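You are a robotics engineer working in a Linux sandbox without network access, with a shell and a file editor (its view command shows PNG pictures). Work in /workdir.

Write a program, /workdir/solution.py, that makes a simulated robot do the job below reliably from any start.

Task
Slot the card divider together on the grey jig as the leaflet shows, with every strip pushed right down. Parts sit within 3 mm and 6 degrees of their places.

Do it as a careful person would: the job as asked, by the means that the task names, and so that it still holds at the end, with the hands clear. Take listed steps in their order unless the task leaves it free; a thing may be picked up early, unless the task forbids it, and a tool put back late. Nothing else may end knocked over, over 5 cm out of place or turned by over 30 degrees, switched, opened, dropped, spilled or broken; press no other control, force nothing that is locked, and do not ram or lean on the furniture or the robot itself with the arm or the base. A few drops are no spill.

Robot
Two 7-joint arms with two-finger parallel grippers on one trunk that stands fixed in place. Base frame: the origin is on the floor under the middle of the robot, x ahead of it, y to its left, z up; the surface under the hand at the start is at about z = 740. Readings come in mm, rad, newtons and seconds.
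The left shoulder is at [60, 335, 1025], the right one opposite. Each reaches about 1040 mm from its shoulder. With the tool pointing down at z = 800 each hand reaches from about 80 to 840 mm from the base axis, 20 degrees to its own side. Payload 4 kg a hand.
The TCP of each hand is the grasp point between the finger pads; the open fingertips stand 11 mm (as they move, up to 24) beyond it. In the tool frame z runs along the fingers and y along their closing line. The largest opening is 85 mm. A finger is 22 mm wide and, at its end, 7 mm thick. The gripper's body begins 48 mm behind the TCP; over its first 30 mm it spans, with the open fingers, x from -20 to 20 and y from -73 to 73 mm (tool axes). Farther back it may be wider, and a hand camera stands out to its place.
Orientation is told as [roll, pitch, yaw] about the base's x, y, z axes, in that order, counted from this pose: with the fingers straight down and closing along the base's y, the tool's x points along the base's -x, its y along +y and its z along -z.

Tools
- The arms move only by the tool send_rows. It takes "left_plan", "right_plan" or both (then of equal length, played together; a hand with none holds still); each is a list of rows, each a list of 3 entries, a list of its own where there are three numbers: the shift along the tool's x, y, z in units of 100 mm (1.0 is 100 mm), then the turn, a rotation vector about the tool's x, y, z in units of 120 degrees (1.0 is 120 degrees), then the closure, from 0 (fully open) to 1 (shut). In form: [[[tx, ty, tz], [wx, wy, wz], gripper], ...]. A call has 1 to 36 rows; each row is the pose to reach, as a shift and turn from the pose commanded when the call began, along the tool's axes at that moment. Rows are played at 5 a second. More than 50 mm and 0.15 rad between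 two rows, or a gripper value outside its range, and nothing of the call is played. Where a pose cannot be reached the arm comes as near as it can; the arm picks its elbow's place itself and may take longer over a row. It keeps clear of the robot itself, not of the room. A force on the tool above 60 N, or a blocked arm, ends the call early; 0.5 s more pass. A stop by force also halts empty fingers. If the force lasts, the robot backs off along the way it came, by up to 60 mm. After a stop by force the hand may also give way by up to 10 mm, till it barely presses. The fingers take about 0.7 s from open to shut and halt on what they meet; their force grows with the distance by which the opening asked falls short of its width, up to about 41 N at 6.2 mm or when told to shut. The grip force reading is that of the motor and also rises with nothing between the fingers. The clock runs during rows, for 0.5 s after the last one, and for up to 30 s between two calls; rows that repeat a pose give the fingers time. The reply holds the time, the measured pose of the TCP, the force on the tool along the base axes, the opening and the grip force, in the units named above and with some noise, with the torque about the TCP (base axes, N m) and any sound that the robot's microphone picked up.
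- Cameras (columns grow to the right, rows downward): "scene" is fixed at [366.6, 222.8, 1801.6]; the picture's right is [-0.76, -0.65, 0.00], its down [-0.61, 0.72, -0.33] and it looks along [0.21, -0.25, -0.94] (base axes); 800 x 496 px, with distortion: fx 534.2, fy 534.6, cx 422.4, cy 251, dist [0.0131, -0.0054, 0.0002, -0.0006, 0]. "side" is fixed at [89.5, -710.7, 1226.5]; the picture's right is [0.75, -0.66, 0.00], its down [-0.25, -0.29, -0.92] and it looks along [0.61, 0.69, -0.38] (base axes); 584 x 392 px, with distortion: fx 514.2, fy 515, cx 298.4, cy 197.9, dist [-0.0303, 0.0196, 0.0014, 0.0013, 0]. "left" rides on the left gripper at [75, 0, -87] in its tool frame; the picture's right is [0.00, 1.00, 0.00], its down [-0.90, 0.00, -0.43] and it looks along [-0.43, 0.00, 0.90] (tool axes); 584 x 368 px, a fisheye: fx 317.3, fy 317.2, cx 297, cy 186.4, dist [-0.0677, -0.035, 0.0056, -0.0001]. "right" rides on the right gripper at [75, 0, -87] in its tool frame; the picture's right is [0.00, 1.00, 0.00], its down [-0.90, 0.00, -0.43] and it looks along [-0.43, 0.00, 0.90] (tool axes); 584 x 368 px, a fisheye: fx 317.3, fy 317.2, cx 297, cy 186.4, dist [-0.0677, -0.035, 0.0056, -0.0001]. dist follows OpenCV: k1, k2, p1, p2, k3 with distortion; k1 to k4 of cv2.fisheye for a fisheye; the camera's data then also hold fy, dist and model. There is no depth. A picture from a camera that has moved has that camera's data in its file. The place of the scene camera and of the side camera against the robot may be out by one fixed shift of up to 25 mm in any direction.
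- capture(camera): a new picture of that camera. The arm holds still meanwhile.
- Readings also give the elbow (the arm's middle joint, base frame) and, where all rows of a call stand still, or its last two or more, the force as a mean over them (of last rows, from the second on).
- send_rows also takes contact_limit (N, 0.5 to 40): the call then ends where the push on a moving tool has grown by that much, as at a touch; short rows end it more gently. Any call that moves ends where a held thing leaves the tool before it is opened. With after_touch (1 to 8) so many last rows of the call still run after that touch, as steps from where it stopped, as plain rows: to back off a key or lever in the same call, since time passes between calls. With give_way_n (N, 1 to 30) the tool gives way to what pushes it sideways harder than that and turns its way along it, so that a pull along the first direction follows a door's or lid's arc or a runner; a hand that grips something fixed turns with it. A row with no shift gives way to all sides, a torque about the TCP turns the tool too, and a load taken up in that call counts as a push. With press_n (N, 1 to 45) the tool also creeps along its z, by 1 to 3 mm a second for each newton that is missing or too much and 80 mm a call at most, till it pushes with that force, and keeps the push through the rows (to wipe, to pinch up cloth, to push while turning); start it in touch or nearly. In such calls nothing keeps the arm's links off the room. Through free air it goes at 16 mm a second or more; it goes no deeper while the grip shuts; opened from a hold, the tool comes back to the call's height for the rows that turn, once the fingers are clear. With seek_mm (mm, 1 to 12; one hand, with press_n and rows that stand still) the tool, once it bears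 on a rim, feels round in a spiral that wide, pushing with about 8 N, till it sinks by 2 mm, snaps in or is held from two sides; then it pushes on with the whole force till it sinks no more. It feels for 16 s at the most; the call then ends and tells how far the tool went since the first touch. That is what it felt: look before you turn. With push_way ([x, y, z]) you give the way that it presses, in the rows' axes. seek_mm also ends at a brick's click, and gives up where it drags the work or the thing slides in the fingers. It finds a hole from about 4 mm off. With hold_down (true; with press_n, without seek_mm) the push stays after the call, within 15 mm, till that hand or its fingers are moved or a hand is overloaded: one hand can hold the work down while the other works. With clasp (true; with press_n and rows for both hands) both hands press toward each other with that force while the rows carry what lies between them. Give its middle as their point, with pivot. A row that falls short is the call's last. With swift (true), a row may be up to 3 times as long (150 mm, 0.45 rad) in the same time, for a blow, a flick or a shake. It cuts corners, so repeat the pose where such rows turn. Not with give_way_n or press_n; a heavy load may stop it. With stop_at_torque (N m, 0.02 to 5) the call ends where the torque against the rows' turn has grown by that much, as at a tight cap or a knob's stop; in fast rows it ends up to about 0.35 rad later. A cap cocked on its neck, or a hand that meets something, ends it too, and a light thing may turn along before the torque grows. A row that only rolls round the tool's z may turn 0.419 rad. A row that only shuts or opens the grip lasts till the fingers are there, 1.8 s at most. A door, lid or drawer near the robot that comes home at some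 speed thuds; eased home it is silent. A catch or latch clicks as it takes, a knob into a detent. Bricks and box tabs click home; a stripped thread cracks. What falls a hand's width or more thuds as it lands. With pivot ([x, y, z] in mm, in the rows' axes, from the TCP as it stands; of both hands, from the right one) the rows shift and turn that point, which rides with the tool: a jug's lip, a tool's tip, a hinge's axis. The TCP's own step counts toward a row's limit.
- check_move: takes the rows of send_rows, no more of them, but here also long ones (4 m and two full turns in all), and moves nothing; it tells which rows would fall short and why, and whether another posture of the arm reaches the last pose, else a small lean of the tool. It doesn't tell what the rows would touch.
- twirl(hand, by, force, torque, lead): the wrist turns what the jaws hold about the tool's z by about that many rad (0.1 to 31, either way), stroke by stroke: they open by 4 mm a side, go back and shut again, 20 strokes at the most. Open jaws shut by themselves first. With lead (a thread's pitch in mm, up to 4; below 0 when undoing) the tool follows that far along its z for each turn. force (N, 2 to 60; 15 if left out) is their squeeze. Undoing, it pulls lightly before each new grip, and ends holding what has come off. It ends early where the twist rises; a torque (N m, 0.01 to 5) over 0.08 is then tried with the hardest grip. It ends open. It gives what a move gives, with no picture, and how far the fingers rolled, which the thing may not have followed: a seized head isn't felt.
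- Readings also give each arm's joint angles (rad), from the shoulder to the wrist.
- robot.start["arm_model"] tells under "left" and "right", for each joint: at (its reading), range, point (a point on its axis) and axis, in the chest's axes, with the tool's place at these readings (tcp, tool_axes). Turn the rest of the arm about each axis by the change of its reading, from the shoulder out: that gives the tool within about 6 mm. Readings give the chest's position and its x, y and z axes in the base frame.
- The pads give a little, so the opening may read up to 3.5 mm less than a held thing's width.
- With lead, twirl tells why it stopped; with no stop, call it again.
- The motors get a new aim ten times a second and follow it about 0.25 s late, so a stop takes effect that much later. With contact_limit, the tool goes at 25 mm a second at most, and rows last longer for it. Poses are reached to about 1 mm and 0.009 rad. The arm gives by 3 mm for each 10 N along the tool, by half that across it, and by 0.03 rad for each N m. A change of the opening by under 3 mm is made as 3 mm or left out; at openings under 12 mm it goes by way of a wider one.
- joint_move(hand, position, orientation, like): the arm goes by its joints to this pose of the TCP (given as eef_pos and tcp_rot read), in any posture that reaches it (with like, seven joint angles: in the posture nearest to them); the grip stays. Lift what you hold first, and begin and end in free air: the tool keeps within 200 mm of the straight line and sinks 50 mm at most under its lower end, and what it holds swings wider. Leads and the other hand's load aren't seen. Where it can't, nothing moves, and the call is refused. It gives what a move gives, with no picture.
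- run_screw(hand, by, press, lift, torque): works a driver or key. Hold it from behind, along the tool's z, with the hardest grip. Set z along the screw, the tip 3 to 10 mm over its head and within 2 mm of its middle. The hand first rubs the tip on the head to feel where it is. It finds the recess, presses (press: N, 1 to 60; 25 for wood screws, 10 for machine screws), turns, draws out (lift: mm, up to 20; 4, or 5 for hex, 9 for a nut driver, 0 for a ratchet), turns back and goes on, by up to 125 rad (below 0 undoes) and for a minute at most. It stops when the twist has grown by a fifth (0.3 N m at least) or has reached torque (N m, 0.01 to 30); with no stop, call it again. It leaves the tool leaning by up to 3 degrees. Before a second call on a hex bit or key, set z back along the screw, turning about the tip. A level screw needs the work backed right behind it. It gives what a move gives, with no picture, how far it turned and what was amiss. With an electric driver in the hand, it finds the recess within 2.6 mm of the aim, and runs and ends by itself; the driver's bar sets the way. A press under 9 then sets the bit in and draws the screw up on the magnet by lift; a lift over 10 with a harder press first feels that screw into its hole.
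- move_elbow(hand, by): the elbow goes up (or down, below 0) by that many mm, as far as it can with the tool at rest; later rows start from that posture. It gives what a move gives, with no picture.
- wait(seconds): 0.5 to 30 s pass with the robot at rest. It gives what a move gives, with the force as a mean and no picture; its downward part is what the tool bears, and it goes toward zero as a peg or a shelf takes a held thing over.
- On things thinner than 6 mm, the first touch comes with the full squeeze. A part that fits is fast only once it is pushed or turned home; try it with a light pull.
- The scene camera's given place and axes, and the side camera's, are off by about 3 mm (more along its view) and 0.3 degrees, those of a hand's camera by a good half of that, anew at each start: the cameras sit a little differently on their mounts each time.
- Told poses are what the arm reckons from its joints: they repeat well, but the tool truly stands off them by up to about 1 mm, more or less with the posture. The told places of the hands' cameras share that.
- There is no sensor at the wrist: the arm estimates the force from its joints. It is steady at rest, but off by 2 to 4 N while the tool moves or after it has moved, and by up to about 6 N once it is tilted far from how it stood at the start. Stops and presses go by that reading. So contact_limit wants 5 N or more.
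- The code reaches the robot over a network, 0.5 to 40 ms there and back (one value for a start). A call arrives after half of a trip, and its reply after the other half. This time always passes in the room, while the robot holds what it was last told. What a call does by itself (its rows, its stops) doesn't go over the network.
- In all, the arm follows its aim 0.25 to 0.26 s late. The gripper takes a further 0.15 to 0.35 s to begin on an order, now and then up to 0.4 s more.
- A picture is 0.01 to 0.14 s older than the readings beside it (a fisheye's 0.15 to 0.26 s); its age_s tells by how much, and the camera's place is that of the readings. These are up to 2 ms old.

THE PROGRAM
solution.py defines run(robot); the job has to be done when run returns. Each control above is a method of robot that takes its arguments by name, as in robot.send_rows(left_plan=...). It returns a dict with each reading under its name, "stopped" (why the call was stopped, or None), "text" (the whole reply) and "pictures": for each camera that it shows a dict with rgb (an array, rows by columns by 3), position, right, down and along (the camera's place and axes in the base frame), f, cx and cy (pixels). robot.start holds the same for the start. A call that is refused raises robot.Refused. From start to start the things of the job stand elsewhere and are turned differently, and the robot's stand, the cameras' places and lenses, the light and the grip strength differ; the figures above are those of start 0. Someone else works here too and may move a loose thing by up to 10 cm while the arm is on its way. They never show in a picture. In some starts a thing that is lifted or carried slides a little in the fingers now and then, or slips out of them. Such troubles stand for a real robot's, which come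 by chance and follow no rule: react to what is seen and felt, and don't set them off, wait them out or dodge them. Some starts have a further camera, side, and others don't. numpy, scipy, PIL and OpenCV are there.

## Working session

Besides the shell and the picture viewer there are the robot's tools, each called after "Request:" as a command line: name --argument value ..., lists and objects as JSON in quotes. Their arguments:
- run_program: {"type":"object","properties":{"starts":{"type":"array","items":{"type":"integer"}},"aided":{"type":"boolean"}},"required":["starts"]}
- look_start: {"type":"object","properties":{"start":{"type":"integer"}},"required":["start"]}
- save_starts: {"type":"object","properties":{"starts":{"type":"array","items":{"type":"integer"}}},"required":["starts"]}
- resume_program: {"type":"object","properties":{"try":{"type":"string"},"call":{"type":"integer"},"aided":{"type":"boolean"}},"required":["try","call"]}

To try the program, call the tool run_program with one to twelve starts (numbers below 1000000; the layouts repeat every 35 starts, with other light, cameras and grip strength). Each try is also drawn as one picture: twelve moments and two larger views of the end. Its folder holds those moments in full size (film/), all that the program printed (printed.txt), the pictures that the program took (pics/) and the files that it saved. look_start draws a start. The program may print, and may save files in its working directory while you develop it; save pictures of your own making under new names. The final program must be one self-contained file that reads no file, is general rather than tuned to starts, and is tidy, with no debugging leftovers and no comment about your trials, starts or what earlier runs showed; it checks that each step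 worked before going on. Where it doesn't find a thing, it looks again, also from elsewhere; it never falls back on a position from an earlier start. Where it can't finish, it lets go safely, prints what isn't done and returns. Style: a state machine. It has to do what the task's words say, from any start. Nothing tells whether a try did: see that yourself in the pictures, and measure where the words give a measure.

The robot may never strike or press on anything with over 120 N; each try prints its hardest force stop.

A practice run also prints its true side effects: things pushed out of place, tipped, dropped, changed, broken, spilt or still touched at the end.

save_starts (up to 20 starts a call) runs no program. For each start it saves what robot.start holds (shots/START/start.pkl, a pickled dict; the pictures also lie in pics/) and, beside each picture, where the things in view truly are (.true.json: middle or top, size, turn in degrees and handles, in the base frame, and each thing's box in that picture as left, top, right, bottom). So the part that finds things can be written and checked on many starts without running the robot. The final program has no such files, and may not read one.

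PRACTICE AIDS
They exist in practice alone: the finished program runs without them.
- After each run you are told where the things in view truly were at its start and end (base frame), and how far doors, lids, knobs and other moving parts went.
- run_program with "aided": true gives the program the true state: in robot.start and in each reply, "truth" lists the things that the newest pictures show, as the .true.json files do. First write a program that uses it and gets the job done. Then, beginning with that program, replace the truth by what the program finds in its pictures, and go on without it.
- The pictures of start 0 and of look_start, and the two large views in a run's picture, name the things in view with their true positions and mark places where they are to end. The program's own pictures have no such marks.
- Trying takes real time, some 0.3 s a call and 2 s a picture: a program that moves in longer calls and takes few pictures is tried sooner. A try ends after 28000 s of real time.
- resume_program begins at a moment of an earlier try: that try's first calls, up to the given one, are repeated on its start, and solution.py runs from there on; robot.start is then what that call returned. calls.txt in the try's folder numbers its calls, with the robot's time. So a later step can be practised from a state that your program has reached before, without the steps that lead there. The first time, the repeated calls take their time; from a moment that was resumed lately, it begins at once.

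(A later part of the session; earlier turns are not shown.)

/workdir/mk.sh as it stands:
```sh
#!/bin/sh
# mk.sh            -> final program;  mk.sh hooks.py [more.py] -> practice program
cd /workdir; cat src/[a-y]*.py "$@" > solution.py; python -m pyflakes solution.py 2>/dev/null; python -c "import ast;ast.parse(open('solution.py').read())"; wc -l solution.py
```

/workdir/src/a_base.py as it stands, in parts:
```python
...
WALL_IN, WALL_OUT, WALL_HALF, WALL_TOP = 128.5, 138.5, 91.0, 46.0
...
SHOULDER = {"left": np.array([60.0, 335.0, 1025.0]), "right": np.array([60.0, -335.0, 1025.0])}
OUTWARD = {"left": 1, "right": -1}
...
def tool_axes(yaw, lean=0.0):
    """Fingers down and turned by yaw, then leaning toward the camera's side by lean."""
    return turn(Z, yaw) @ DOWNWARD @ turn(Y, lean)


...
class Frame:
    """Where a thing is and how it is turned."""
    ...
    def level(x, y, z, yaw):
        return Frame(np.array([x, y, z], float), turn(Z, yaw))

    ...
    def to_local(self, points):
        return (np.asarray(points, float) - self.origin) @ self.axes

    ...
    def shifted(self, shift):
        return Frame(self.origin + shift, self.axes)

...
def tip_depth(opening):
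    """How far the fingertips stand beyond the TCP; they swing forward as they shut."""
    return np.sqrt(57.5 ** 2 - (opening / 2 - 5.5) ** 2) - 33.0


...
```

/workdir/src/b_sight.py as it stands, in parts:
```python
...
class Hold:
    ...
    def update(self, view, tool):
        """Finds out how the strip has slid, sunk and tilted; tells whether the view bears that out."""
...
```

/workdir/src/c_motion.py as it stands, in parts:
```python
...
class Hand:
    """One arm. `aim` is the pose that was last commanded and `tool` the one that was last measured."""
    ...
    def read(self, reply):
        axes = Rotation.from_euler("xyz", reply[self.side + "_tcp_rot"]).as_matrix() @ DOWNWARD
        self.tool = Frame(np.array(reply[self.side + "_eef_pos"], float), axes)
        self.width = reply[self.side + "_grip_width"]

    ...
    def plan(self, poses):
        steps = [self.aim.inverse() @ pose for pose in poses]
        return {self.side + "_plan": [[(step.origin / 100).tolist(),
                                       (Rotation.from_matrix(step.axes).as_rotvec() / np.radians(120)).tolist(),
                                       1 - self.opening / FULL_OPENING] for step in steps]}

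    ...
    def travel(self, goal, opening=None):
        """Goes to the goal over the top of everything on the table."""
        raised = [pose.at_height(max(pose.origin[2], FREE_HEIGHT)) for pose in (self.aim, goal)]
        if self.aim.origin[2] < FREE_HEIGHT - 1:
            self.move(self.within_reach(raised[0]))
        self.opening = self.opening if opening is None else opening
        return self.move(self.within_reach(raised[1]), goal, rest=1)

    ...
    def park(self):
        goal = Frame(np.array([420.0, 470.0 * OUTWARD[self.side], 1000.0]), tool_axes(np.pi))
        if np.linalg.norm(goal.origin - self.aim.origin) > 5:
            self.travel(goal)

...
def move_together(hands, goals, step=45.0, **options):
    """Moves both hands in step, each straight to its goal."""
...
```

```bash
cd /workdir; cat runs/012_start103/log.txt | cut -c1-200 | head -120
```

```text
SURVEY n=0 t=0 cpu=1
    locate #0 (632.4 352.6 743.0 | -6.27) 0.67 true [633.0, 352.0, 755.0] yaw -6.0 tilt 0 z [740.0, 770.0]
    locate #1 (629.1 -274.3 741.0 | -0.09) 0.63 true [628.0, -275.0, 755.0] yaw 0.0 tilt 0 z [740.0, 770.0]
CALIBRATE n=0 t=24 cpu=5
    locate #2 (631.6 351.5 740.0 | -6.27) 0.70 true [633.0, 352.0, 755.0] yaw -6.0 tilt 0 z [740.0, 770.0]
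    locate #3 (632.4 351.8 740.0 | -6.27) 0.73 true [633.0, 352.0, 755.0] yaw -6.0 tilt 0 z [740.0, 770.0]
    locate #4 (628.9 -275.2 738.0 | 0.02) 0.72 true [628.0, -275.0, 755.0] yaw 0.0 tilt 0 z [740.0, 770.0]
    locate #5 (627.2 -274.6 740.0 | -0.09) 0.72 true [628.0, -275.0, 755.0] yaw 0.0 tilt 0 z [740.0, 770.0]
    locate #6 (626.6 16.3 741.0 | 0.03) 0.56 true [628.0, 16.0, 763.0] yaw 0.0 tilt 0 z [740.0, 786.0]
    locate #7 (627.8 15.7 741.0 | -0.04) 0.60 true [628.0, 16.0, 763.0] yaw 0.0 tilt 0 z [740.0, 786.0]
DRAW_JIG_NEAR n=0 t=71 cpu=14
    locate #8 (471.8 27.5 736.5 | -2.18) 0.03 true [566.0, 52.0, 763.0] yaw -2.0 tilt 0 z [740.0, 786.0]
    locate #9 (564.7 52.2 741.2 | -1.87) 0.60 true [566.0, 52.0, 763.0] yaw -2.0 tilt 0 z [740.0, 786.0]
    locate #10 (565.5 51.8 741.0 | -2.00) 0.61 true [566.0, 52.0, 763.0] yaw -2.0 tilt 0 z [740.0, 786.0]
DRAW_JIG_NEAR n=0 t=122 cpu=19
    locate #11 (476.8 52.3 740.8 | -2.03) 0.59 true [477.0, 52.0, 763.0] yaw -2.0 tilt 0 z [740.0, 786.0]
DRAW_JIG_NEAR n=0 t=161 cpu=20
NEXT_STRIP n=0 t=161 cpu=20
    locate #12 (476.8 52.0 740.5 | -2.09) 0.57 true [477.0, 52.0, 763.0] yaw -2.0 tilt 0 z [740.0, 786.0]
    locate #13 (632.5 349.7 740.0 | -6.70) 0.72 true [633.0, 352.0, 755.0] yaw -6.0 tilt 0 z [740.0, 770.0]
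    slide 0.0 0.77 (557.0 358.6 781.0 | -6.70) true [557.0, 360.0, 781.0] yaw -6.0 tilt 0 z [746.0, 816.0]
PICK n=0 t=167 cpu=23
CARRY n=0 t=174 cpu=23
    hold #15 m 1.00 sink 0.4 tilt -0.1 line 0.3 0.000 (552.5 48.6 848.6 | -2.28) true [553.0, 50.0, 849.0] yaw -2.0 tilt 0 z [813.0, 885.0]
INSERT n=0 t=177 cpu=24
    stop l stopped in row 8 (left hand): the force on the tool changed by as much as was asked; the commanded pose now li at [552.4  47.9 828.4] goal [552.29  48.84 820.91] F [-1.7 -0.3  2.3] w 2.8
PRESS n=0 t=185 cpu=24
    stop l stopped in row 4 (left hand): the force on the tool changed by as much as was asked; the commanded pose now li at [553.6  50.2 853.6] goal [552.77  49.18 846.24] F [-1.4 -1.1  3.3] w 0.0
NEXT_STRIP n=1 t=192 cpu=24
    locate #16 (476.4 51.0 741.0 | -2.13) 0.57 true [477.0, 52.0, 763.0] yaw -2.0 tilt 0 z [740.0, 786.0]
    locate #17 (632.0 351.7 740.0 | -6.49) 0.72 true [633.0, 352.0, 755.0] yaw -6.0 tilt 0 z [740.0, 770.0]
    slide 0.0 0.75 (594.2 356.0 781.0 | -6.49) true [595.0, 356.0, 781.0] yaw -6.0 tilt 0 z [746.0, 816.0]
PICK n=1 t=199 cpu=28
CARRY n=1 t=207 cpu=28
    hold #19 m 0.99 sink 0.4 tilt 0.0 line 0.4 0.002 (513.2 48.5 848.1 | -2.28) true [513.0, 49.0, 849.0] yaw -2.0 tilt 0 z [814.0, 884.0]
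INSERT n=1 t=210 cpu=30
    stop l stopped in row 8 (left hand): the force on the tool changed by as much as was asked; the commanded pose now li at [514.4  50.4 827.6] goal [515.34  50.47 820.25] F [-1.8 -0.3  3.1] w 2.8
PRESS n=1 t=219 cpu=30
    stop l stopped in row 4 (left hand): the force on the tool changed by as much as was asked; the commanded pose now li at [514.9  49.6 853.4] goal [514.38  49.55 846.24] F [-1.2  0.   2.2] w 0.0
NEXT_STRIP n=2 t=226 cpu=30
    locate #20 (476.9 52.1 740.5 | -2.20) 0.58 true [477.0, 52.0, 763.0] yaw -2.0 tilt 0 z [740.0, 786.0]
    locate #21 (629.4 351.8 742.0 | -6.50) 0.72 true [630.0, 352.0, 755.0] yaw -6.0 tilt 0 z [740.0, 770.0]
    slide 0.0 0.72 (629.4 351.8 781.0 | -6.50) true [630.0, 352.0, 781.0] yaw -6.0 tilt 0 z [746.0, 816.0]
PICK n=2 t=232 cpu=33
CARRY n=2 t=240 cpu=33
    hold #23 m 1.00 sink 0.0 tilt -0.1 line 0.2 0.002 (476.2 51.8 848.4 | -2.28) true [476.0, 52.0, 848.0] yaw -2.0 tilt 0 z [813.0, 884.0]
INSERT n=2 t=243 cpu=34
    stop l stopped in row 8 (left hand): the force on the tool changed by as much as was asked; the commanded pose now li at [476.6  50.9 828.8] goal [477.13  51.37 821.33] F [-0.8  1.1  2.5] w 2.8
PRESS n=2 t=251 cpu=34
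    stop l stopped in row 4 (left hand): the force on the tool changed by as much as was asked; the commanded pose now li at [477.6  52.3 853.7] goal [476.89  52.07 846.24] F [-1.3  0.   2.1] w 0.0
NEXT_STRIP n=3 t=258 cpu=34
    locate #24 (477.0 52.4 740.8 | -2.18) 0.58 true [477.0, 52.0, 763.0] yaw -2.0 tilt 0 z [740.0, 786.0]
    locate #25 (629.8 352.5 741.5 | -6.89) 0.72 true [630.0, 352.0, 755.0] yaw -7.0 tilt 0 z [740.0, 770.0]
    slide 0.0 0.72 (667.5 347.9 781.0 | -6.89) true [668.0, 348.0, 781.0] yaw -7.0 tilt 0 z [746.0, 816.0]
PICK n=3 t=264 cpu=37
CARRY n=3 t=272 cpu=37
    hold #27 m 0.99 sink 0.3 tilt -0.1 line 0.4 0.002 (438.1 53.1 847.5 | -1.76) true [438.0, 53.0, 848.0] yaw -2.0 tilt 0 z [813.0, 883.0]
INSERT n=3 t=276 cpu=38
    stop l stopped in row 8 (left hand): the force on the tool changed by as much as was asked; the commanded pose now li at [439.1  54.7 829.4] goal [439.6   55.15 822.23] F [-1.6  0.6  3.5] w 2.8
PRESS n=3 t=283 cpu=38
    stop l stopped in row 4 (left hand): the force on the tool changed by as much as was asked; the commanded pose now li at [439.8  54.6 853.5] goal [439.05  53.89 846.24] F [-0.8  0.1  3.3] w 0.0
NEXT_STRIP n=4 t=290 cpu=38
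    locate #28 (477.5 52.2 741.5 | -2.16) 0.57 true [477.0, 52.0, 763.0] yaw -2.0 tilt 0 z [740.0, 786.0]
    locate #29 (627.8 351.8 741.5 | -6.52) 0.74 true [628.0, 353.0, 755.0] yaw -6.0 tilt 0 z [740.0, 770.0]
    slide 0.0 0.75 (703.3 343.2 781.0 | -6.52) true [704.0, 344.0, 781.0] yaw -6.0 tilt 0 z [746.0, 816.0]
PICK n=4 t=297 cpu=40
CARRY n=4 t=304 cpu=41
    hold #31 m 0.99 sink 0.2 tilt -0.1 line 0.5 0.000 (400.7 54.9 848.5 | -2.22) true [401.0, 56.0, 849.0] yaw -2.0 tilt 0 z [813.0, 884.0]
INSERT n=4 t=309 cpu=42
    stop l stopped in row 8 (left hand): the force on the tool changed by as much as was asked; the commanded pose now li at [401.1  54.6 828.5] goal [402.27  55.37 821.35] F [-0.5  0.4  2.1] w 2.8
PRESS n=4 t=316 cpu=42
    stop l stopped in row 4 (left hand): the force on the tool changed by as much as was asked; the commanded pose now li at [401.8  55.8 853.7] goal [401.51  55.1  846.24] F [ 0.1 -0.6  3.1] w 0.0
NEXT_STRIP n=5 t=323 cpu=42
    locate #32 (476.4 51.7 738.8 | -2.06) 0.61 true [477.0, 52.0, 763.0] yaw -2.0 tilt 0 z [740.0, 786.0]
    locate #33 (628.0 -275.1 738.5 | 0.08) 0.72 true [628.0, -275.0, 755.0] yaw 0.0 tilt 0 z [740.0, 770.0]
    slide -0.9 0.70 (533.0 -276.2 781.0 | 0.08) true [533.0, -275.0, 781.0] yaw 0.0 tilt 0 z [746.0, 816.0]
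PICK n=5 t=336 cpu=44
CARRY n=5 t=344 cpu=45
    hold #35 m 0.99 sink -0.1 tilt -0.0 line 0.3 0.004 (483.3 146.7 893.7 | -92.38) true [485.0, 146.0, 894.0] yaw 268.0 tilt 0 z [859.0, 929.0]
INSERT n=5 t=348 cpu=46
    stop r stopped in row 17 (right hand): the force on the tool changed by as much as was asked; the commanded pose now  at [497.4 146.3 828.7] goal [494.23 146.34 820.18] F [ 2.7 -1.4  2.8] w 2.8
PRESS n=5 t=357 cpu=46
    stop r stopped in row 4 (right hand): the force on the tool changed by as much as was asked; the commanded pose now l at [498.1 145.8 853.6] goal [498.76 145.91 846.24] F [ 3.2 -1.4  2.4] w 0.0
NEXT_STRIP n=6 t=365 cpu=46
    locate #36 (476.1 51.6 737.8 | -1.99) 0.60 true [477.0, 52.0, 763.0] yaw -2.0 tilt 0 z [740.0, 786.0]
    locate #37 (628.0 -275.1 740.0 | 0.08) 0.69 true [628.0, -275.0, 755.0] yaw 0.0 tilt 0 z [740.0, 770.0]
    slide -0.2 0.69 (571.0 -275.4 781.0 | 0.08) true [571.0, -275.0, 781.0] yaw 0.0 tilt 0 z [746.0, 816.0]
PICK n=6 t=373 cpu=48
CARRY n=6 t=380 cpu=49
    hold #39 m 0.99 sink 0.3 tilt -0.1 line 0.2 0.002 (473.0 -42.8 893.3 | -92.10) true [474.0, -44.0, 893.0] yaw 268.0 tilt 1 z [857.0, 930.0]
INSERT n=6 t=385 cpu=50
    stop r stopped in row 17 (right hand): the force on the tool changed by as much as was asked; the commanded pose now  at [491.  -44.2 830.7] goal [490.67 -44.7  821.89] F [ 1.5 -1.1  3.6] w 2.8
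PRESS n=6 t=394 cpu=50
    stop r stopped in row 5 (right hand): the force on the tool changed by as much as was asked; the commanded pose now l at [491.4 -44.4 853.4] goal [491.74 -44.   846.24] F [ 2.3 -1.4  3. ] w 0.0
NEXT_STRIP n=7 t=402 cpu=50
    locate #40 (478.4 51.9 738.0 | -2.21) 0.46 true [477.0, 52.0, 763.0] yaw -2.0 tilt 0 z [740.0, 786.0]
    locate #41 (626.9 -274.9 738.5 | -0.21) 0.74 true [627.0, -275.0, 755.0] yaw 0.0 tilt 0 z [740.0, 770.0]
    slide 0.0 0.71 (607.9 -274.9 781.0 | -0.21) true [608.0, -275.0, 781.0] yaw 0.0 tilt 0 z [746.0, 816.0]
PICK n=7 t=410 cpu=52
CARRY n=7 t=417 cpu=53
    hold #43 m 0.99 sink -0.0 tilt -0.0 line -0.2 0.002 (481.4 109.1 892.8 | -92.44) true [482.0, 109.0, 893.0] yaw 268.0 tilt 0 z [857.0, 929.0]
INSERT n=7 t=422 cpu=54
    stop r stopped in row 17 (right hand): the force on the tool changed by as much as was asked; the commanded pose now  at [497.6 108.  829.4] goal [498.09 108.58 821.95] F [ 0.9 -1.1  3. ] w 2.8
PRESS n=7 t=430 cpu=54
    stop r stopped in row 4 (right hand): the force on the tool changed by as much as was asked; the commanded pose now l at [500.9 109.  853.5] goal [499.56 108.12 846.24] F [ 2.1 -1.1  0.9] w 0.0
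NEXT_STRIP n=8 t=437 cpu=54
    locate #44 (476.9 51.8 738.5 | -2.03) 0.62 true [477.0, 52.0, 763.0] yaw -2.0 tilt 0 z [740.0, 786.0]
    locate #45 (626.0 -274.9 738.0 | -0.31) 0.74 true [626.0, -275.0, 755.0] yaw 0.0 tilt 0 z [740.0, 770.0]
    slide 0.0 0.70 (645.0 -275.0 781.0 | -0.31) true [645.0, -275.0, 781.0] yaw 0.0 tilt 0 z [746.0, 816.0]
PICK n=8 t=445 cpu=56
CARRY n=8 t=453 cpu=56
    hold #47 m 0.99 sink -0.3 tilt -0.1 line 0.0 0.002 (478.0 70.6 892.8 | -92.10) true [478.0, 70.0, 892.0] yaw 268.0 tilt 1 z [856.0, 929.0]
INSERT n=8 t=458 cpu=58
    stop r stopped in row 17 (right hand): the force on the tool changed by as much as was asked; the commanded pose now  at [495.6  70.8 829.3] goal [495.54  70.67 821.25] F [ 3.1 -2.   2.3] w 2.8
PRESS n=8 t=465 cpu=58
    stop r stopped in row 4 (right hand): the force on the tool changed by as much as was asked; the commanded pose now l at [495.7  70.1 853.6] goal [496.54  70.07 846.24] F [ 3.2 -1.5  2. ] w 0.0
NEXT_STRIP n=9 t=473 cpu=58
    locate #48 (478.3 51.7 738.0 | -2.06) 0.51 true [477.0, 52.0, 763.0] yaw -2.0 tilt 0 z [740.0, 786.0]
    locate #49 (625.6 -274.5 739.0 | -0.31) 0.75 true [626.0, -275.0, 755.0] yaw 0.0 tilt 0 z [740.0, 770.0]
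    slide 0.0 0.72 (682.6 -274.9 781.0 | -0.31) true [683.0, -275.0, 781.0] yaw 0.0 tilt 0 z [746.0, 816.0]
```

```bash
cd /workdir; sed -n 1,60p runs/012_start103/calls.txt | cut -c1-220 | sed -n 18,50p; tail -22 runs/012_start103/log.txt | cut -c1-250
```

```text
18 58.0 s capture
19 63.2 s send_rows
20 66.4 s send_rows
21 66.4 s capture
22 71.0 s send_rows
23 71.1 s capture
24 77.6 s send_rows
25 81.3 s send_rows
26 82.8 s send_rows
27 84.4 s send_rows
28 86.5 s send_rows
29 88.4 s send_rows
30 90.6 s send_rows
31 92.7 s send_rows
32 95.5 s send_rows
33 97.8 s send_rows
34 98.6 s send_rows
35 99.7 s send_rows
36 103.0 s send_rows
37 103.9 s send_rows
38 110.1 s send_rows
39 110.1 s capture
40 115.7 s send_rows
41 115.7 s capture
42 122.2 s send_rows
43 122.3 s capture
44 130.4 s send_rows
45 134.1 s send_rows
46 135.7 s send_rows
47 137.2 s send_rows
48 139.3 s send_rows
49 141.2 s send_rows
50 142.8 s send_rows
    slide 1.0 0.68 (719.8 -275.1 781.0 | -0.74) true [720.0, -275.0, 781.0] yaw 0.0 tilt 0 z [746.0, 816.0]
PICK n=10 t=524 cpu=70
CARRY n=10 t=532 cpu=71
    hold #55 m 0.99 sink -0.2 tilt -0.1 line -0.2 0.002 (474.3 -5.7 892.3 | -92.10) true [475.0, -6.0, 892.0] yaw 268.0 tilt 0 z [856.0, 928.0]
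INSERT n=10 t=538 cpu=72
    stop r stopped in row 17 (right hand): the force on the tool changed by as much as was asked; the commanded pose now  at [492.5  -6.1 830. ] goal [491.88  -6.17 821.83] F [4.  1.1 4.4] w 2.8
PRESS n=10 t=547 cpu=72
    stop r stopped in row 4 (right hand): the force on the tool changed by as much as was asked; the commanded pose now l at [493.2  -6.2 853.2] goal [493.63  -5.79 846.24] F [ 2.2 -0.4  3.7] w 0.0
NEXT_STRIP n=11 t=554 cpu=72
PUT_BACK n=11 t=554 cpu=72
    locate #56 (632.5 352.6 742.5 | -6.38) 0.80 true [633.0, 353.0, 755.0] yaw -6.0 tilt 0 z [740.0, 770.0]
    locate #57 (629.7 -275.0 740.0 | -0.32) 0.78 true [629.0, -275.0, 755.0] yaw 0.0 tilt 0 z [740.0, 770.0]
    locate #58 (690.3 50.2 741.0 | -2.75) 0.41 true [690.0, 51.0, 763.0] yaw -2.0 tilt 0 z [740.0, 786.0]
    stop l stopped in row 3 (left hand): the arm was blocked; the commanded pose is now the measured one at [579.   54.6 751.2] goal [623.85  63.25 766.74] F [-6.   1.8  4.1] w 87.2
    locate #59 (698.4 41.4 741.5 | -0.05) 0.43 true [700.0, 41.0, 763.0] yaw 0.0 tilt 0 z [740.0, 786.0]
    stop l stopped in row 3 (left hand): the force on the tool passed its limit at 60 N (the readings are from after the  at [578.2  53.7 753.5] goal [620.69  64.2  768.57] F [-4.6 -1.   1. ] w 86.4
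    locate #60 (702.4 44.3 729.5 | 2.73) 0.09 true [700.0, 37.0, 763.0] yaw 0.0 tilt 0 z [740.0, 786.0]
    locate #61 (698.3 37.2 739.5 | -0.27) 0.45 true [700.0, 37.0, 763.0] yaw 0.0 tilt 0 z [740.0, 786.0]
    locate #62 (700.4 36.2 741.2 | 0.08) 0.39 true [700.0, 37.0, 763.0] yaw 0.0 tilt 0 z [740.0, 786.0]
    stop l stopped in row 3 (left hand): the force on the tool passed its limit at 63 N (the readings are from after the  at [578.5  53.5 754.2] goal [620.17  69.18 767.97] F [-6.8  0.9  2.3] w 86.0
    locate #63 (698.7 37.4 741.2 | -0.13) 0.44 true [700.0, 38.0, 763.0] yaw 0.0 tilt 0 z [740.0, 786.0]
END todo 0 t 676.7 shift [array([0.17, 0.38, 0.08]), array([-0.25,  0.84, -0.12])] [('(632.5 352.6 740.0 | -6.38)', '(632.0 351.7 740.0 | -6.27)'), ('(629.7 -275.0 740.0 | -0.32)', '(628.0 -274.9 740.0 | -0.09)'), ('(698.7 37.4 740.0 | -0.13)', '(714
```

View /workdir/runs/012_start103/film.png

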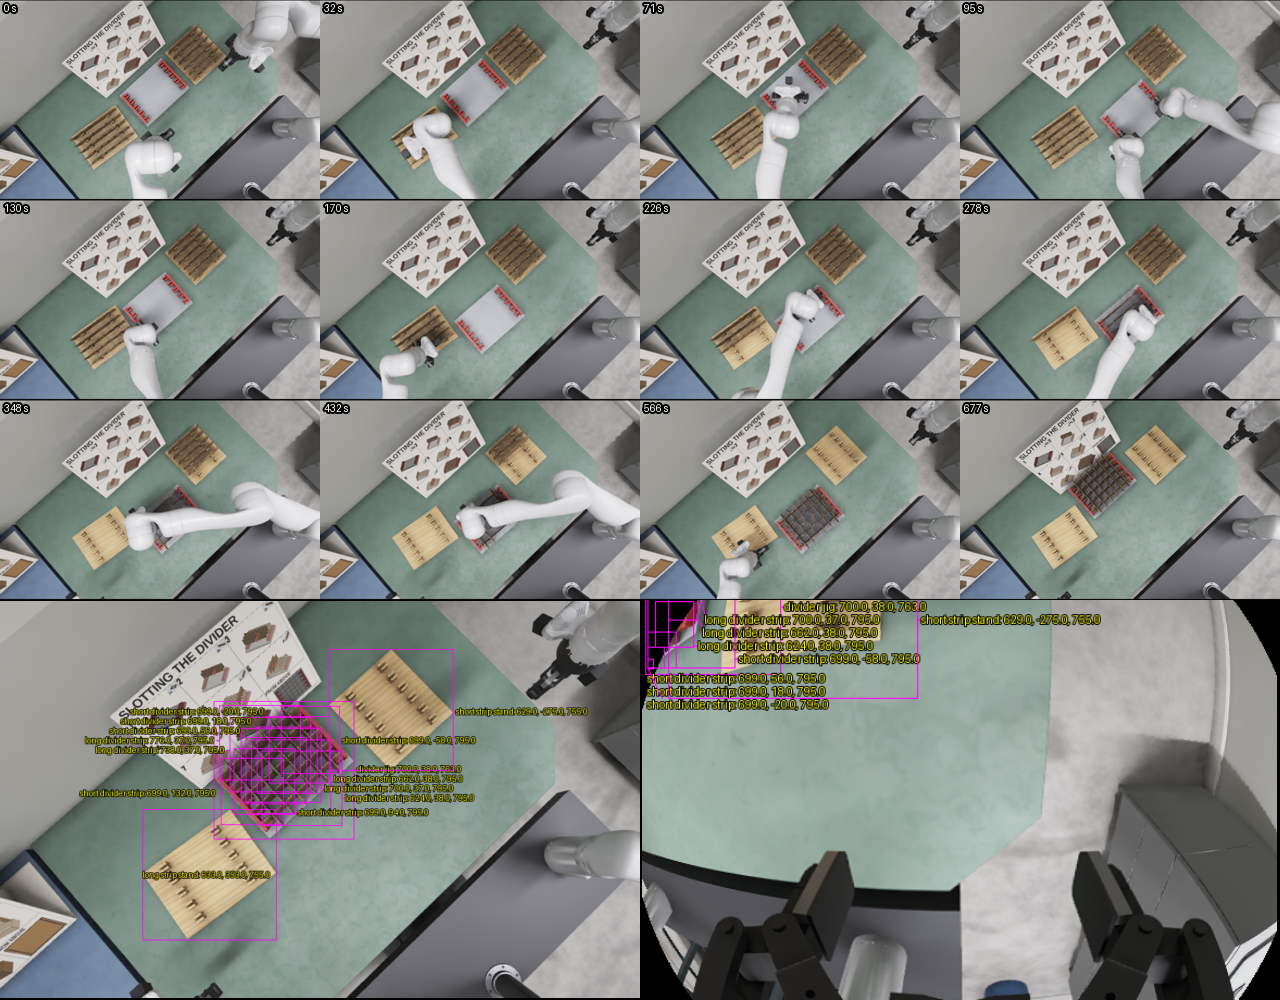

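```bash
cd /workdir; python - <<'E'
import cv2,glob,numpy as np
f=sorted(glob.glob('runs/012_start103/film/*.png'));ims=[cv2.imread(f[i]) for i in (3,4,5)];print(ims[0].shape)
h,w=ims[0].shape[:2]
cv2.imwrite('v/a.png',np.hstack([i[int(h*.2):int(h*.9),int(w*.2):int(w*.75)] for i in ims]))
E
cat runs/012_start103/printed.txt | head
```

```text
(400, 640, 3)
```

View /workdir/v/a.png

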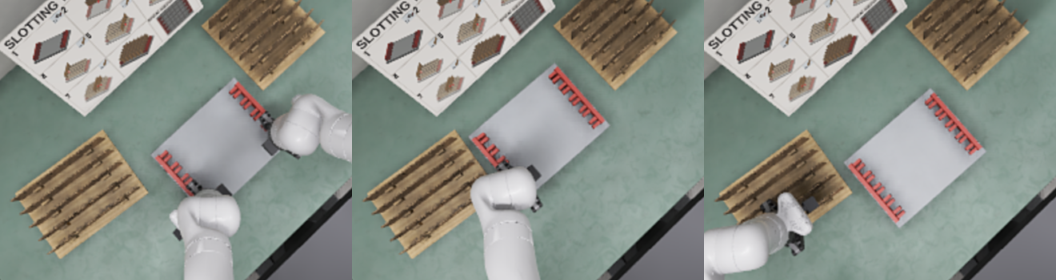

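```bash
cd /workdir; printf 'def run(robot):\n    robot.wait(seconds=0.5)\n' > solution.py
```

```text
(no output)
```

Request:
resume_program --try "012_start103" --call 34

```text
start 103: the program ran to its end; ended at 100 s after 1 calls; force stops 0; side effects: none; picture: runs/013_start103/film.png
truly, at the start (base frame, mm): divider jig middle [628.0, 16.0, 763.0], turned -90.0 degrees; long divider strip middle [557.0, 360.0, 781.0], turned -96.0 degrees; long divider strip middle [595.0, 356.0, 781.0], turned -96.0 degrees; long divider strip middle [633.0, 352.0, 781.0], turned -96.0 degrees; long divider strip middle [671.0, 348.0, 781.0], turned -96.0 degrees; long divider strip middle [708.0, 344.0, 781.0], turned -96.0 degrees; short divider strip middle [533.0, -275.0, 781.0], turned -90.0 degrees; short divider strip middle [571.0, -275.0, 781.0], turned -90.0 degrees; short divider strip middle [609.0, -275.0, 781.0], turned -90.0 degrees; short divider strip middle [647.0, -275.0, 781.0], turned -90.0 degrees; short divider strip middle [685.0, -275.0, 781.0], turned -90.0 degrees; short divider strip middle [723.0, -275.0, 781.0], turned -90.0 degrees; short strip stand middle [628.0, -275.0, 755.0], turned -90.0 degrees; long strip stand middle [633.0, 352.0, 755.0], turned -96.0 degrees
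truly, at the end (base frame, mm): divider jig middle [566.0, 52.0, 763.0], turned -92.0 degrees; long divider strip middle [557.0, 360.0, 781.0], turned -96.0 degrees; long divider strip middle [595.0, 356.0, 781.0], turned -96.0 degrees; long divider strip middle [633.0, 352.0, 781.0], turned -96.0 degrees; long divider strip middle [671.0, 348.0, 781.0], turned -96.0 degrees; long divider strip middle [708.0, 344.0, 781.0], turned -96.0 degrees; short divider strip middle [533.0, -275.0, 781.0], turned -90.0 degrees; short divider strip middle [571.0, -275.0, 781.0], turned -90.0 degrees; short divider strip middle [609.0, -275.0, 781.0], turned -90.0 degrees; short divider strip middle [647.0, -275.0, 781.0], turned -90.0 degrees; short divider strip middle [685.0, -275.0, 781.0], turned -90.0 degrees; short divider strip middle [723.0, -275.0, 781.0], turned -90.0 degrees; short strip stand middle [628.0, -275.0, 755.0], turned -90.0 degrees; long strip stand middle [633.0, 352.0, 755.0], turned -96.0 degrees
```

Request:
resume_program --try "012_start103" --call 32

```text
start 103: the program ran to its end; ended at 97 s after 1 calls; force stops 0; side effects: dv jig is still touched; picture: runs/014_start103/film.png
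truly, at the start (base frame, mm): divider jig middle [628.0, 16.0, 763.0], turned -90.0 degrees; long divider strip middle [557.0, 360.0, 781.0], turned -96.0 degrees; long divider strip middle [595.0, 356.0, 781.0], turned -96.0 degrees; long divider strip middle [633.0, 352.0, 781.0], turned -96.0 degrees; long divider strip middle [671.0, 348.0, 781.0], turned -96.0 degrees; long divider strip middle [708.0, 344.0, 781.0], turned -96.0 degrees; short divider strip middle [533.0, -275.0, 781.0], turned -90.0 degrees; short divider strip middle [571.0, -275.0, 781.0], turned -90.0 degrees; short divider strip middle [609.0, -275.0, 781.0], turned -90.0 degrees; short divider strip middle [647.0, -275.0, 781.0], turned -90.0 degrees; short divider strip middle [685.0, -275.0, 781.0], turned -90.0 degrees; short divider strip middle [723.0, -275.0, 781.0], turned -90.0 degrees; short strip stand middle [628.0, -275.0, 755.0], turned -90.0 degrees; long strip stand middle [633.0, 352.0, 755.0], turned -96.0 degrees
truly, at the end (base frame, mm): divider jig middle [478.0, 16.0, 763.0], turned -90.0 degrees; long divider strip middle [557.0, 360.0, 781.0], turned -96.0 degrees; long divider strip middle [595.0, 356.0, 781.0], turned -96.0 degrees; long divider strip middle [633.0, 352.0, 781.0], turned -96.0 degrees; long divider strip middle [671.0, 348.0, 781.0], turned -96.0 degrees; long divider strip middle [708.0, 344.0, 781.0], turned -96.0 degrees; short divider strip middle [533.0, -275.0, 781.0], turned -90.0 degrees; short divider strip middle [571.0, -275.0, 781.0], turned -90.0 degrees; short divider strip middle [609.0, -275.0, 781.0], turned -90.0 degrees; short divider strip middle [647.0, -275.0, 781.0], turned -90.0 degrees; short divider strip middle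 [685.0, -275.0, 781.0], turned -90.0 degrees; short divider strip middle [723.0, -275.0, 781.0], turned -90.0 degrees; short strip stand middle [628.0, -275.0, 755.0], turned -90.0 degrees; long strip stand middle [633.0, 352.0, 755.0], turned -96.0 degrees
```

```bash
cd /workdir
grep -n "" runs/012_start103/calls.txt | awk '$2>550 && $2<585' | head -30
cat > x1.py <<'E'


def run(robot):
    np.set_printoptions(precision=1,suppress=True,linewidth=200)
    H={s:Hand(robot,s) for s in SHOULDER};hands=list(H.values());L,R=hands
    def T():
        t=[t for t in robot.capture(camera='scene')['truth'] if 'jig' in t['name']][0];print('jig',t['centre'],t['yaw']);return Frame.level(*t['centre'][:2],740,np.radians(t['yaw']+90))
    for h in hands: h.park()
    for goal in (Frame.level(628,16,740,0),Frame.level(480,-30,740,0.1)):
        jig=T()
        loc=[Frame(np.array([-60,OUTWARD[h.side]*(WALL_OUT+11),32+tip_depth(0)]),tool_axes(-OUTWARD[h.side]*np.pi/2)) for h in hands]
        for h,l in zip(hands,loc): h.travel(jig@l.shifted(OUTWARD[h.side]*5*Y+30*Z),0)
        print(move_together(hands,[jig@l.shifted(OUTWARD[h.side]*5*Y) for h,l in zip(hands,loc)],step=5,contact_limit=10))
        for d in (0,3,6,9):
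            plans={}
            for h,l in zip(hands,loc): g=jig@l.shifted(-OUTWARD[h.side]*d*Y);plans.update(h.plan([g]*3));h.aim=g
            r=robot.send_rows(**plans)
            for h in hands: h.read(r)
            print(d,[(r[h.side+'_contact_force'],jig.to_local(h.tool.origin),h.width) for h in hands],r['stopped'])
            if abs(r['left_contact_force'][1]-r['right_contact_force'][1])>44: break
        gs=[goal@l.shifted(-OUTWARD[h.side]*d*Y) for h,l in zip(hands,loc)]
        print(move_together(hands,gs,step=10),[goal.to_local(h.tool.origin) for h in hands])
        r=robot.wait(seconds=0.5);print(r['left_contact_force'],r['right_contact_force'])
        move_together(hands,[goal@l.shifted(OUTWARD[h.side]*5*Y) for h,l in zip(hands,loc)],step=10)
        move_together(hands,[h.aim.shifted(100*Z) for h in hands])
        for h in hands: h.park()
    T()
E
./mk.sh x1.py
```

```text
285:285 551.8 s send_rows
286:286 552.5 s send_rows
287:287 554.0 s send_rows
288:288 555.1 s send_rows
289:289 558.3 s send_rows
290:290 560.5 s send_rows
291:291 562.3 s send_rows
292:292 563.4 s send_rows
293:293 564.4 s send_rows
294:294 565.3 s send_rows
295:295 566.2 s send_rows
296:296 567.1 s send_rows
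297:297 568.5 s send_rows
298:298 571.2 s send_rows
299:299 571.3 s capture
300:300 575.6 s send_rows
301:301 577.9 s send_rows
302:302 579.7 s send_rows
303:303 580.8 s send_rows
304:304 581.8 s send_rows
305:305 582.7 s send_rows
306:306 583.6 s send_rows
307:307 584.5 s send_rows
894 solution.py
```

Request:
resume_program --try "012_start103" --call 287 --aided true

```text
start 103: the program ran to its end; ended at 615 s after 35 calls; force stops 0; side effects: none; picture: runs/015_start103/film.png
truly, at the start (base frame, mm): divider jig middle [628.0, 16.0, 763.0], turned -90.0 degrees; long divider strip middle [557.0, 360.0, 781.0], turned -96.0 degrees; long divider strip middle [595.0, 356.0, 781.0], turned -96.0 degrees; long divider strip middle [633.0, 352.0, 781.0], turned -96.0 degrees; long divider strip middle [671.0, 348.0, 781.0], turned -96.0 degrees; long divider strip middle [708.0, 344.0, 781.0], turned -96.0 degrees; short divider strip middle [533.0, -275.0, 781.0], turned -90.0 degrees; short divider strip middle [571.0, -275.0, 781.0], turned -90.0 degrees; short divider strip middle [609.0, -275.0, 781.0], turned -90.0 degrees; short divider strip middle [647.0, -275.0, 781.0], turned -90.0 degrees; short divider strip middle [685.0, -275.0, 781.0], turned -90.0 degrees; short divider strip middle [723.0, -275.0, 781.0], turned -90.0 degrees; short strip stand middle [628.0, -275.0, 755.0], turned -90.0 degrees; long strip stand middle [633.0, 352.0, 755.0], turned -96.0 degrees
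truly, at the end (base frame, mm): divider jig middle [484.0, -25.0, 763.0], turned -83.0 degrees; long divider strip middle [559.0, -16.0, 795.0], turned -83.0 degrees; long divider strip middle [521.0, -21.0, 795.0], turned -83.0 degrees; long divider strip middle [484.0, -25.0, 795.0], turned -83.0 degrees; long divider strip middle [446.0, -30.0, 795.0], turned -83.0 degrees; long divider strip middle [408.0, -34.0, 795.0], turned -83.0 degrees; short divider strip middle [472.0, 69.0, 795.0], turned -173.0 degrees; short divider strip middle [494.0, -119.0, 795.0], turned -173.0 degrees; short divider strip middle [476.0, 31.0, 795.0], turned -173.0 degrees; short divider strip middle [481.0, -7.0, 795.0], turned -173.0 degrees; short divider strip middle [485.0, -44.0, 795.0], turned -174.0 degrees; short divider strip middle [490.0, -82.0, 795.0], turned -174.0 degrees; long strip stand middle [627.0, 353.0, 755.0], turned -97.0 degrees; short strip stand middle [626.0, -279.0, 755.0], turned -89.0 degrees
jig [477.0, 52.0, 763.0] -92.0
True
0 [([-2.0, 4.6, 2.1], array([-59.3, 150.9,  56.5]), 0.0), ([1.0, 0.0, 2.3], array([ -60.5, -150.2,   55.5]), 0.0)] None
3 [([-2.1, 9.6, 2.4], array([-59.4, 150.8,  56.5]), 0.0), ([0.7, -6.7, 3.8], array([ -60.4, -149.9,   55.6]), 0.0)] None
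6 [([-0.8, 15.6, 2.9], array([-59.4, 150.8,  56.6]), 0.0), ([0.4, -11.6, 5.0], array([ -60.5, -149.9,   55.6]), 0.0)] None
9 [([-0.7, 20.1, 3.3], array([-59.4, 150.7,  56.6]), 0.0), ([0.1, -16.3, 6.1], array([ -60.5, -149.8,   55.7]), 0.0)] None
True [array([-61.6, 153.9,  54.2]), array([ -63.1, -147.8,   54.8])]
[-8.5, 18.1, 1.3] [-3.4, -11.6, 3.6]
jig [519.0, 22.0, 763.0] -94.0
True
0 [([-0.2, 3.8, 1.7], array([-59.1, 150.8,  56.2]), 0.0), ([2.2, -2.4, 0.2], array([ -60.5, -150.1,   55.7]), 0.0)] None
3 [([-1.4, 8.2, 2.9], array([-59.1, 150.7,  56.3]), 0.0), ([1.1, -7.9, 1.6], array([ -60.5, -150. ,   55.8]), 0.0)] None
6 [([-0.4, 13.6, 3.4], array([-59.1, 150.7,  56.3]), 0.0), ([1.0, -12.6, 2.8], array([ -60.5, -150. ,   55.8]), 0.0)] None
9 [([0.5, 16.9, 3.6], array([-59.1, 150.6,  56.3]), 0.0), ([0.7, -16.9, 3.6], array([ -60.6, -149.9,   55.8]), 0.0)] None
True [array([-57.7, 153.4,  56. ]), array([ -56.9, -147.2,   55.6])]
[0.1, 23.2, 6.5] [7.5, -9.8, 0.3]
jig [484.0, -25.0, 763.0] -83.0
```

```bash
cd /workdir; cat runs/015_start103/printed.txt | cut -c1-300
```

```text
jig [477.0, 52.0, 763.0] -92.0
True
0 [([-2.0, 4.6, 2.1], array([-59.3, 150.9,  56.5]), 0.0), ([1.0, 0.0, 2.3], array([ -60.5, -150.2,   55.5]), 0.0)] None
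3 [([-2.1, 9.6, 2.4], array([-59.4, 150.8,  56.5]), 0.0), ([0.7, -6.7, 3.8], array([ -60.4, -149.9,   55.6]), 0.0)] None
6 [([-0.8, 15.6, 2.9], array([-59.4, 150.8,  56.6]), 0.0), ([0.4, -11.6, 5.0], array([ -60.5, -149.9,   55.6]), 0.0)] None
9 [([-0.7, 20.1, 3.3], array([-59.4, 150.7,  56.6]), 0.0), ([0.1, -16.3, 6.1], array([ -60.5, -149.8,   55.7]), 0.0)] None
True [array([-61.6, 153.9,  54.2]), array([ -63.1, -147.8,   54.8])]
[-8.5, 18.1, 1.3] [-3.4, -11.6, 3.6]
jig [519.0, 22.0, 763.0] -94.0
True
0 [([-0.2, 3.8, 1.7], array([-59.1, 150.8,  56.2]), 0.0), ([2.2, -2.4, 0.2], array([ -60.5, -150.1,   55.7]), 0.0)] None
3 [([-1.4, 8.2, 2.9], array([-59.1, 150.7,  56.3]), 0.0), ([1.1, -7.9, 1.6], array([ -60.5, -150. ,   55.8]), 0.0)] None
6 [([-0.4, 13.6, 3.4], array([-59.1, 150.7,  56.3]), 0.0), ([1.0, -12.6, 2.8], array([ -60.5, -150. ,   55.8]), 0.0)] None
9 [([0.5, 16.9, 3.6], array([-59.1, 150.6,  56.3]), 0.0), ([0.7, -16.9, 3.6], array([ -60.6, -149.9,   55.8]), 0.0)] None
True [array([-57.7, 153.4,  56. ]), array([ -56.9, -147.2,   55.6])]
[0.1, 23.2, 6.5] [7.5, -9.8, 0.3]
jig [484.0, -25.0, 763.0] -83.0
```

```bash
cd /workdir; sed -i 's/for d in (0,3,6,9):/for d in (9,18):/; s/>44: break/>84: break/' x1.py; ./mk.sh x1.py
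```

```text
894 solution.py
```

Request:
resume_program --try "012_start103" --call 287 --aided true

```text
start 103: the program ran to its end; ended at 613 s after 31 calls; force stops 0; side effects: none; picture: runs/016_start103/film.png
truly, at the start (base frame, mm): divider jig middle [628.0, 16.0, 763.0], turned -90.0 degrees; long divider strip middle [557.0, 360.0, 781.0], turned -96.0 degrees; long divider strip middle [595.0, 356.0, 781.0], turned -96.0 degrees; long divider strip middle [633.0, 352.0, 781.0], turned -96.0 degrees; long divider strip middle [671.0, 348.0, 781.0], turned -96.0 degrees; long divider strip middle [708.0, 344.0, 781.0], turned -96.0 degrees; short divider strip middle [533.0, -275.0, 781.0], turned -90.0 degrees; short divider strip middle [571.0, -275.0, 781.0], turned -90.0 degrees; short divider strip middle [609.0, -275.0, 781.0], turned -90.0 degrees; short divider strip middle [647.0, -275.0, 781.0], turned -90.0 degrees; short divider strip middle [685.0, -275.0, 781.0], turned -90.0 degrees; short divider strip middle [723.0, -275.0, 781.0], turned -90.0 degrees; short strip stand middle [628.0, -275.0, 755.0], turned -90.0 degrees; long strip stand middle [633.0, 352.0, 755.0], turned -96.0 degrees
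truly, at the end (base frame, mm): divider jig middle [485.0, -28.0, 763.0], turned -85.0 degrees; long divider strip middle [561.0, -21.0, 795.0], turned -85.0 degrees; long divider strip middle [523.0, -25.0, 795.0], turned -85.0 degrees; long divider strip middle [485.0, -28.0, 795.0], turned -85.0 degrees; long divider strip middle [447.0, -32.0, 795.0], turned -85.0 degrees; long divider strip middle [409.0, -35.0, 795.0], turned -85.0 degrees; short divider strip middle [476.0, 66.0, 795.0], turned -175.0 degrees; short divider strip middle [494.0, -124.0, 795.0], turned -175.0 degrees; short divider strip middle [480.0, 28.0, 795.0], turned -175.0 degrees; short divider strip middle [483.0, -10.0, 795.0], turned -175.0 degrees; short divider strip middle [487.0, -48.0, 795.0], turned -175.0 degrees; short divider strip middle [490.0, -86.0, 795.0], turned -175.0 degrees; long strip stand middle [627.0, 353.0, 755.0], turned -97.0 degrees; short strip stand middle [623.0, -281.0, 755.0], turned -88.0 degrees
jig [477.0, 52.0, 763.0] -92.0
True
9 [([-0.3, 17.7, 3.9], array([-59.7, 150.6,  56.3]), 0.0), ([-0.4, -15.5, 7.2], array([ -60.2, -149.8,   55.7]), 0.0)] None
18 [([-0.1, 31.7, 4.6], array([-59.8, 150.4,  56.4]), 0.0), ([0.1, -31.1, 10.5], array([ -60.2, -149.6,   55.8]), 0.0)] None
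True [array([-62.7, 151.4,  55.2]), array([ -63.1, -148.9,   53.9])]
[-11.7, 25.4, 5.7] [-3.8, -23.6, 1.3]
jig [622.0, 17.0, 763.0] -90.0
True
9 [([-2.5, 14.9, 4.8], array([-58.6, 150.4,  56.9]), 0.0), ([2.2, -14.3, 3.4], array([ -59.6, -150.1,   56.2]), 0.0)] None
18 [([-3.3, 26.4, 6.3], array([-58.7, 150.2,  57. ]), 0.0), ([-0.8, -25.7, 5.9], array([ -59.6, -149.9,   56.3]), 0.0)] None
True [array([-54. , 151.8,  57. ]), array([ -55.8, -148.5,   56.2])]
[4.8, 34.1, 8.7] [11.1, -29.2, 3.5]
jig [485.0, -28.0, 763.0] -85.0
```

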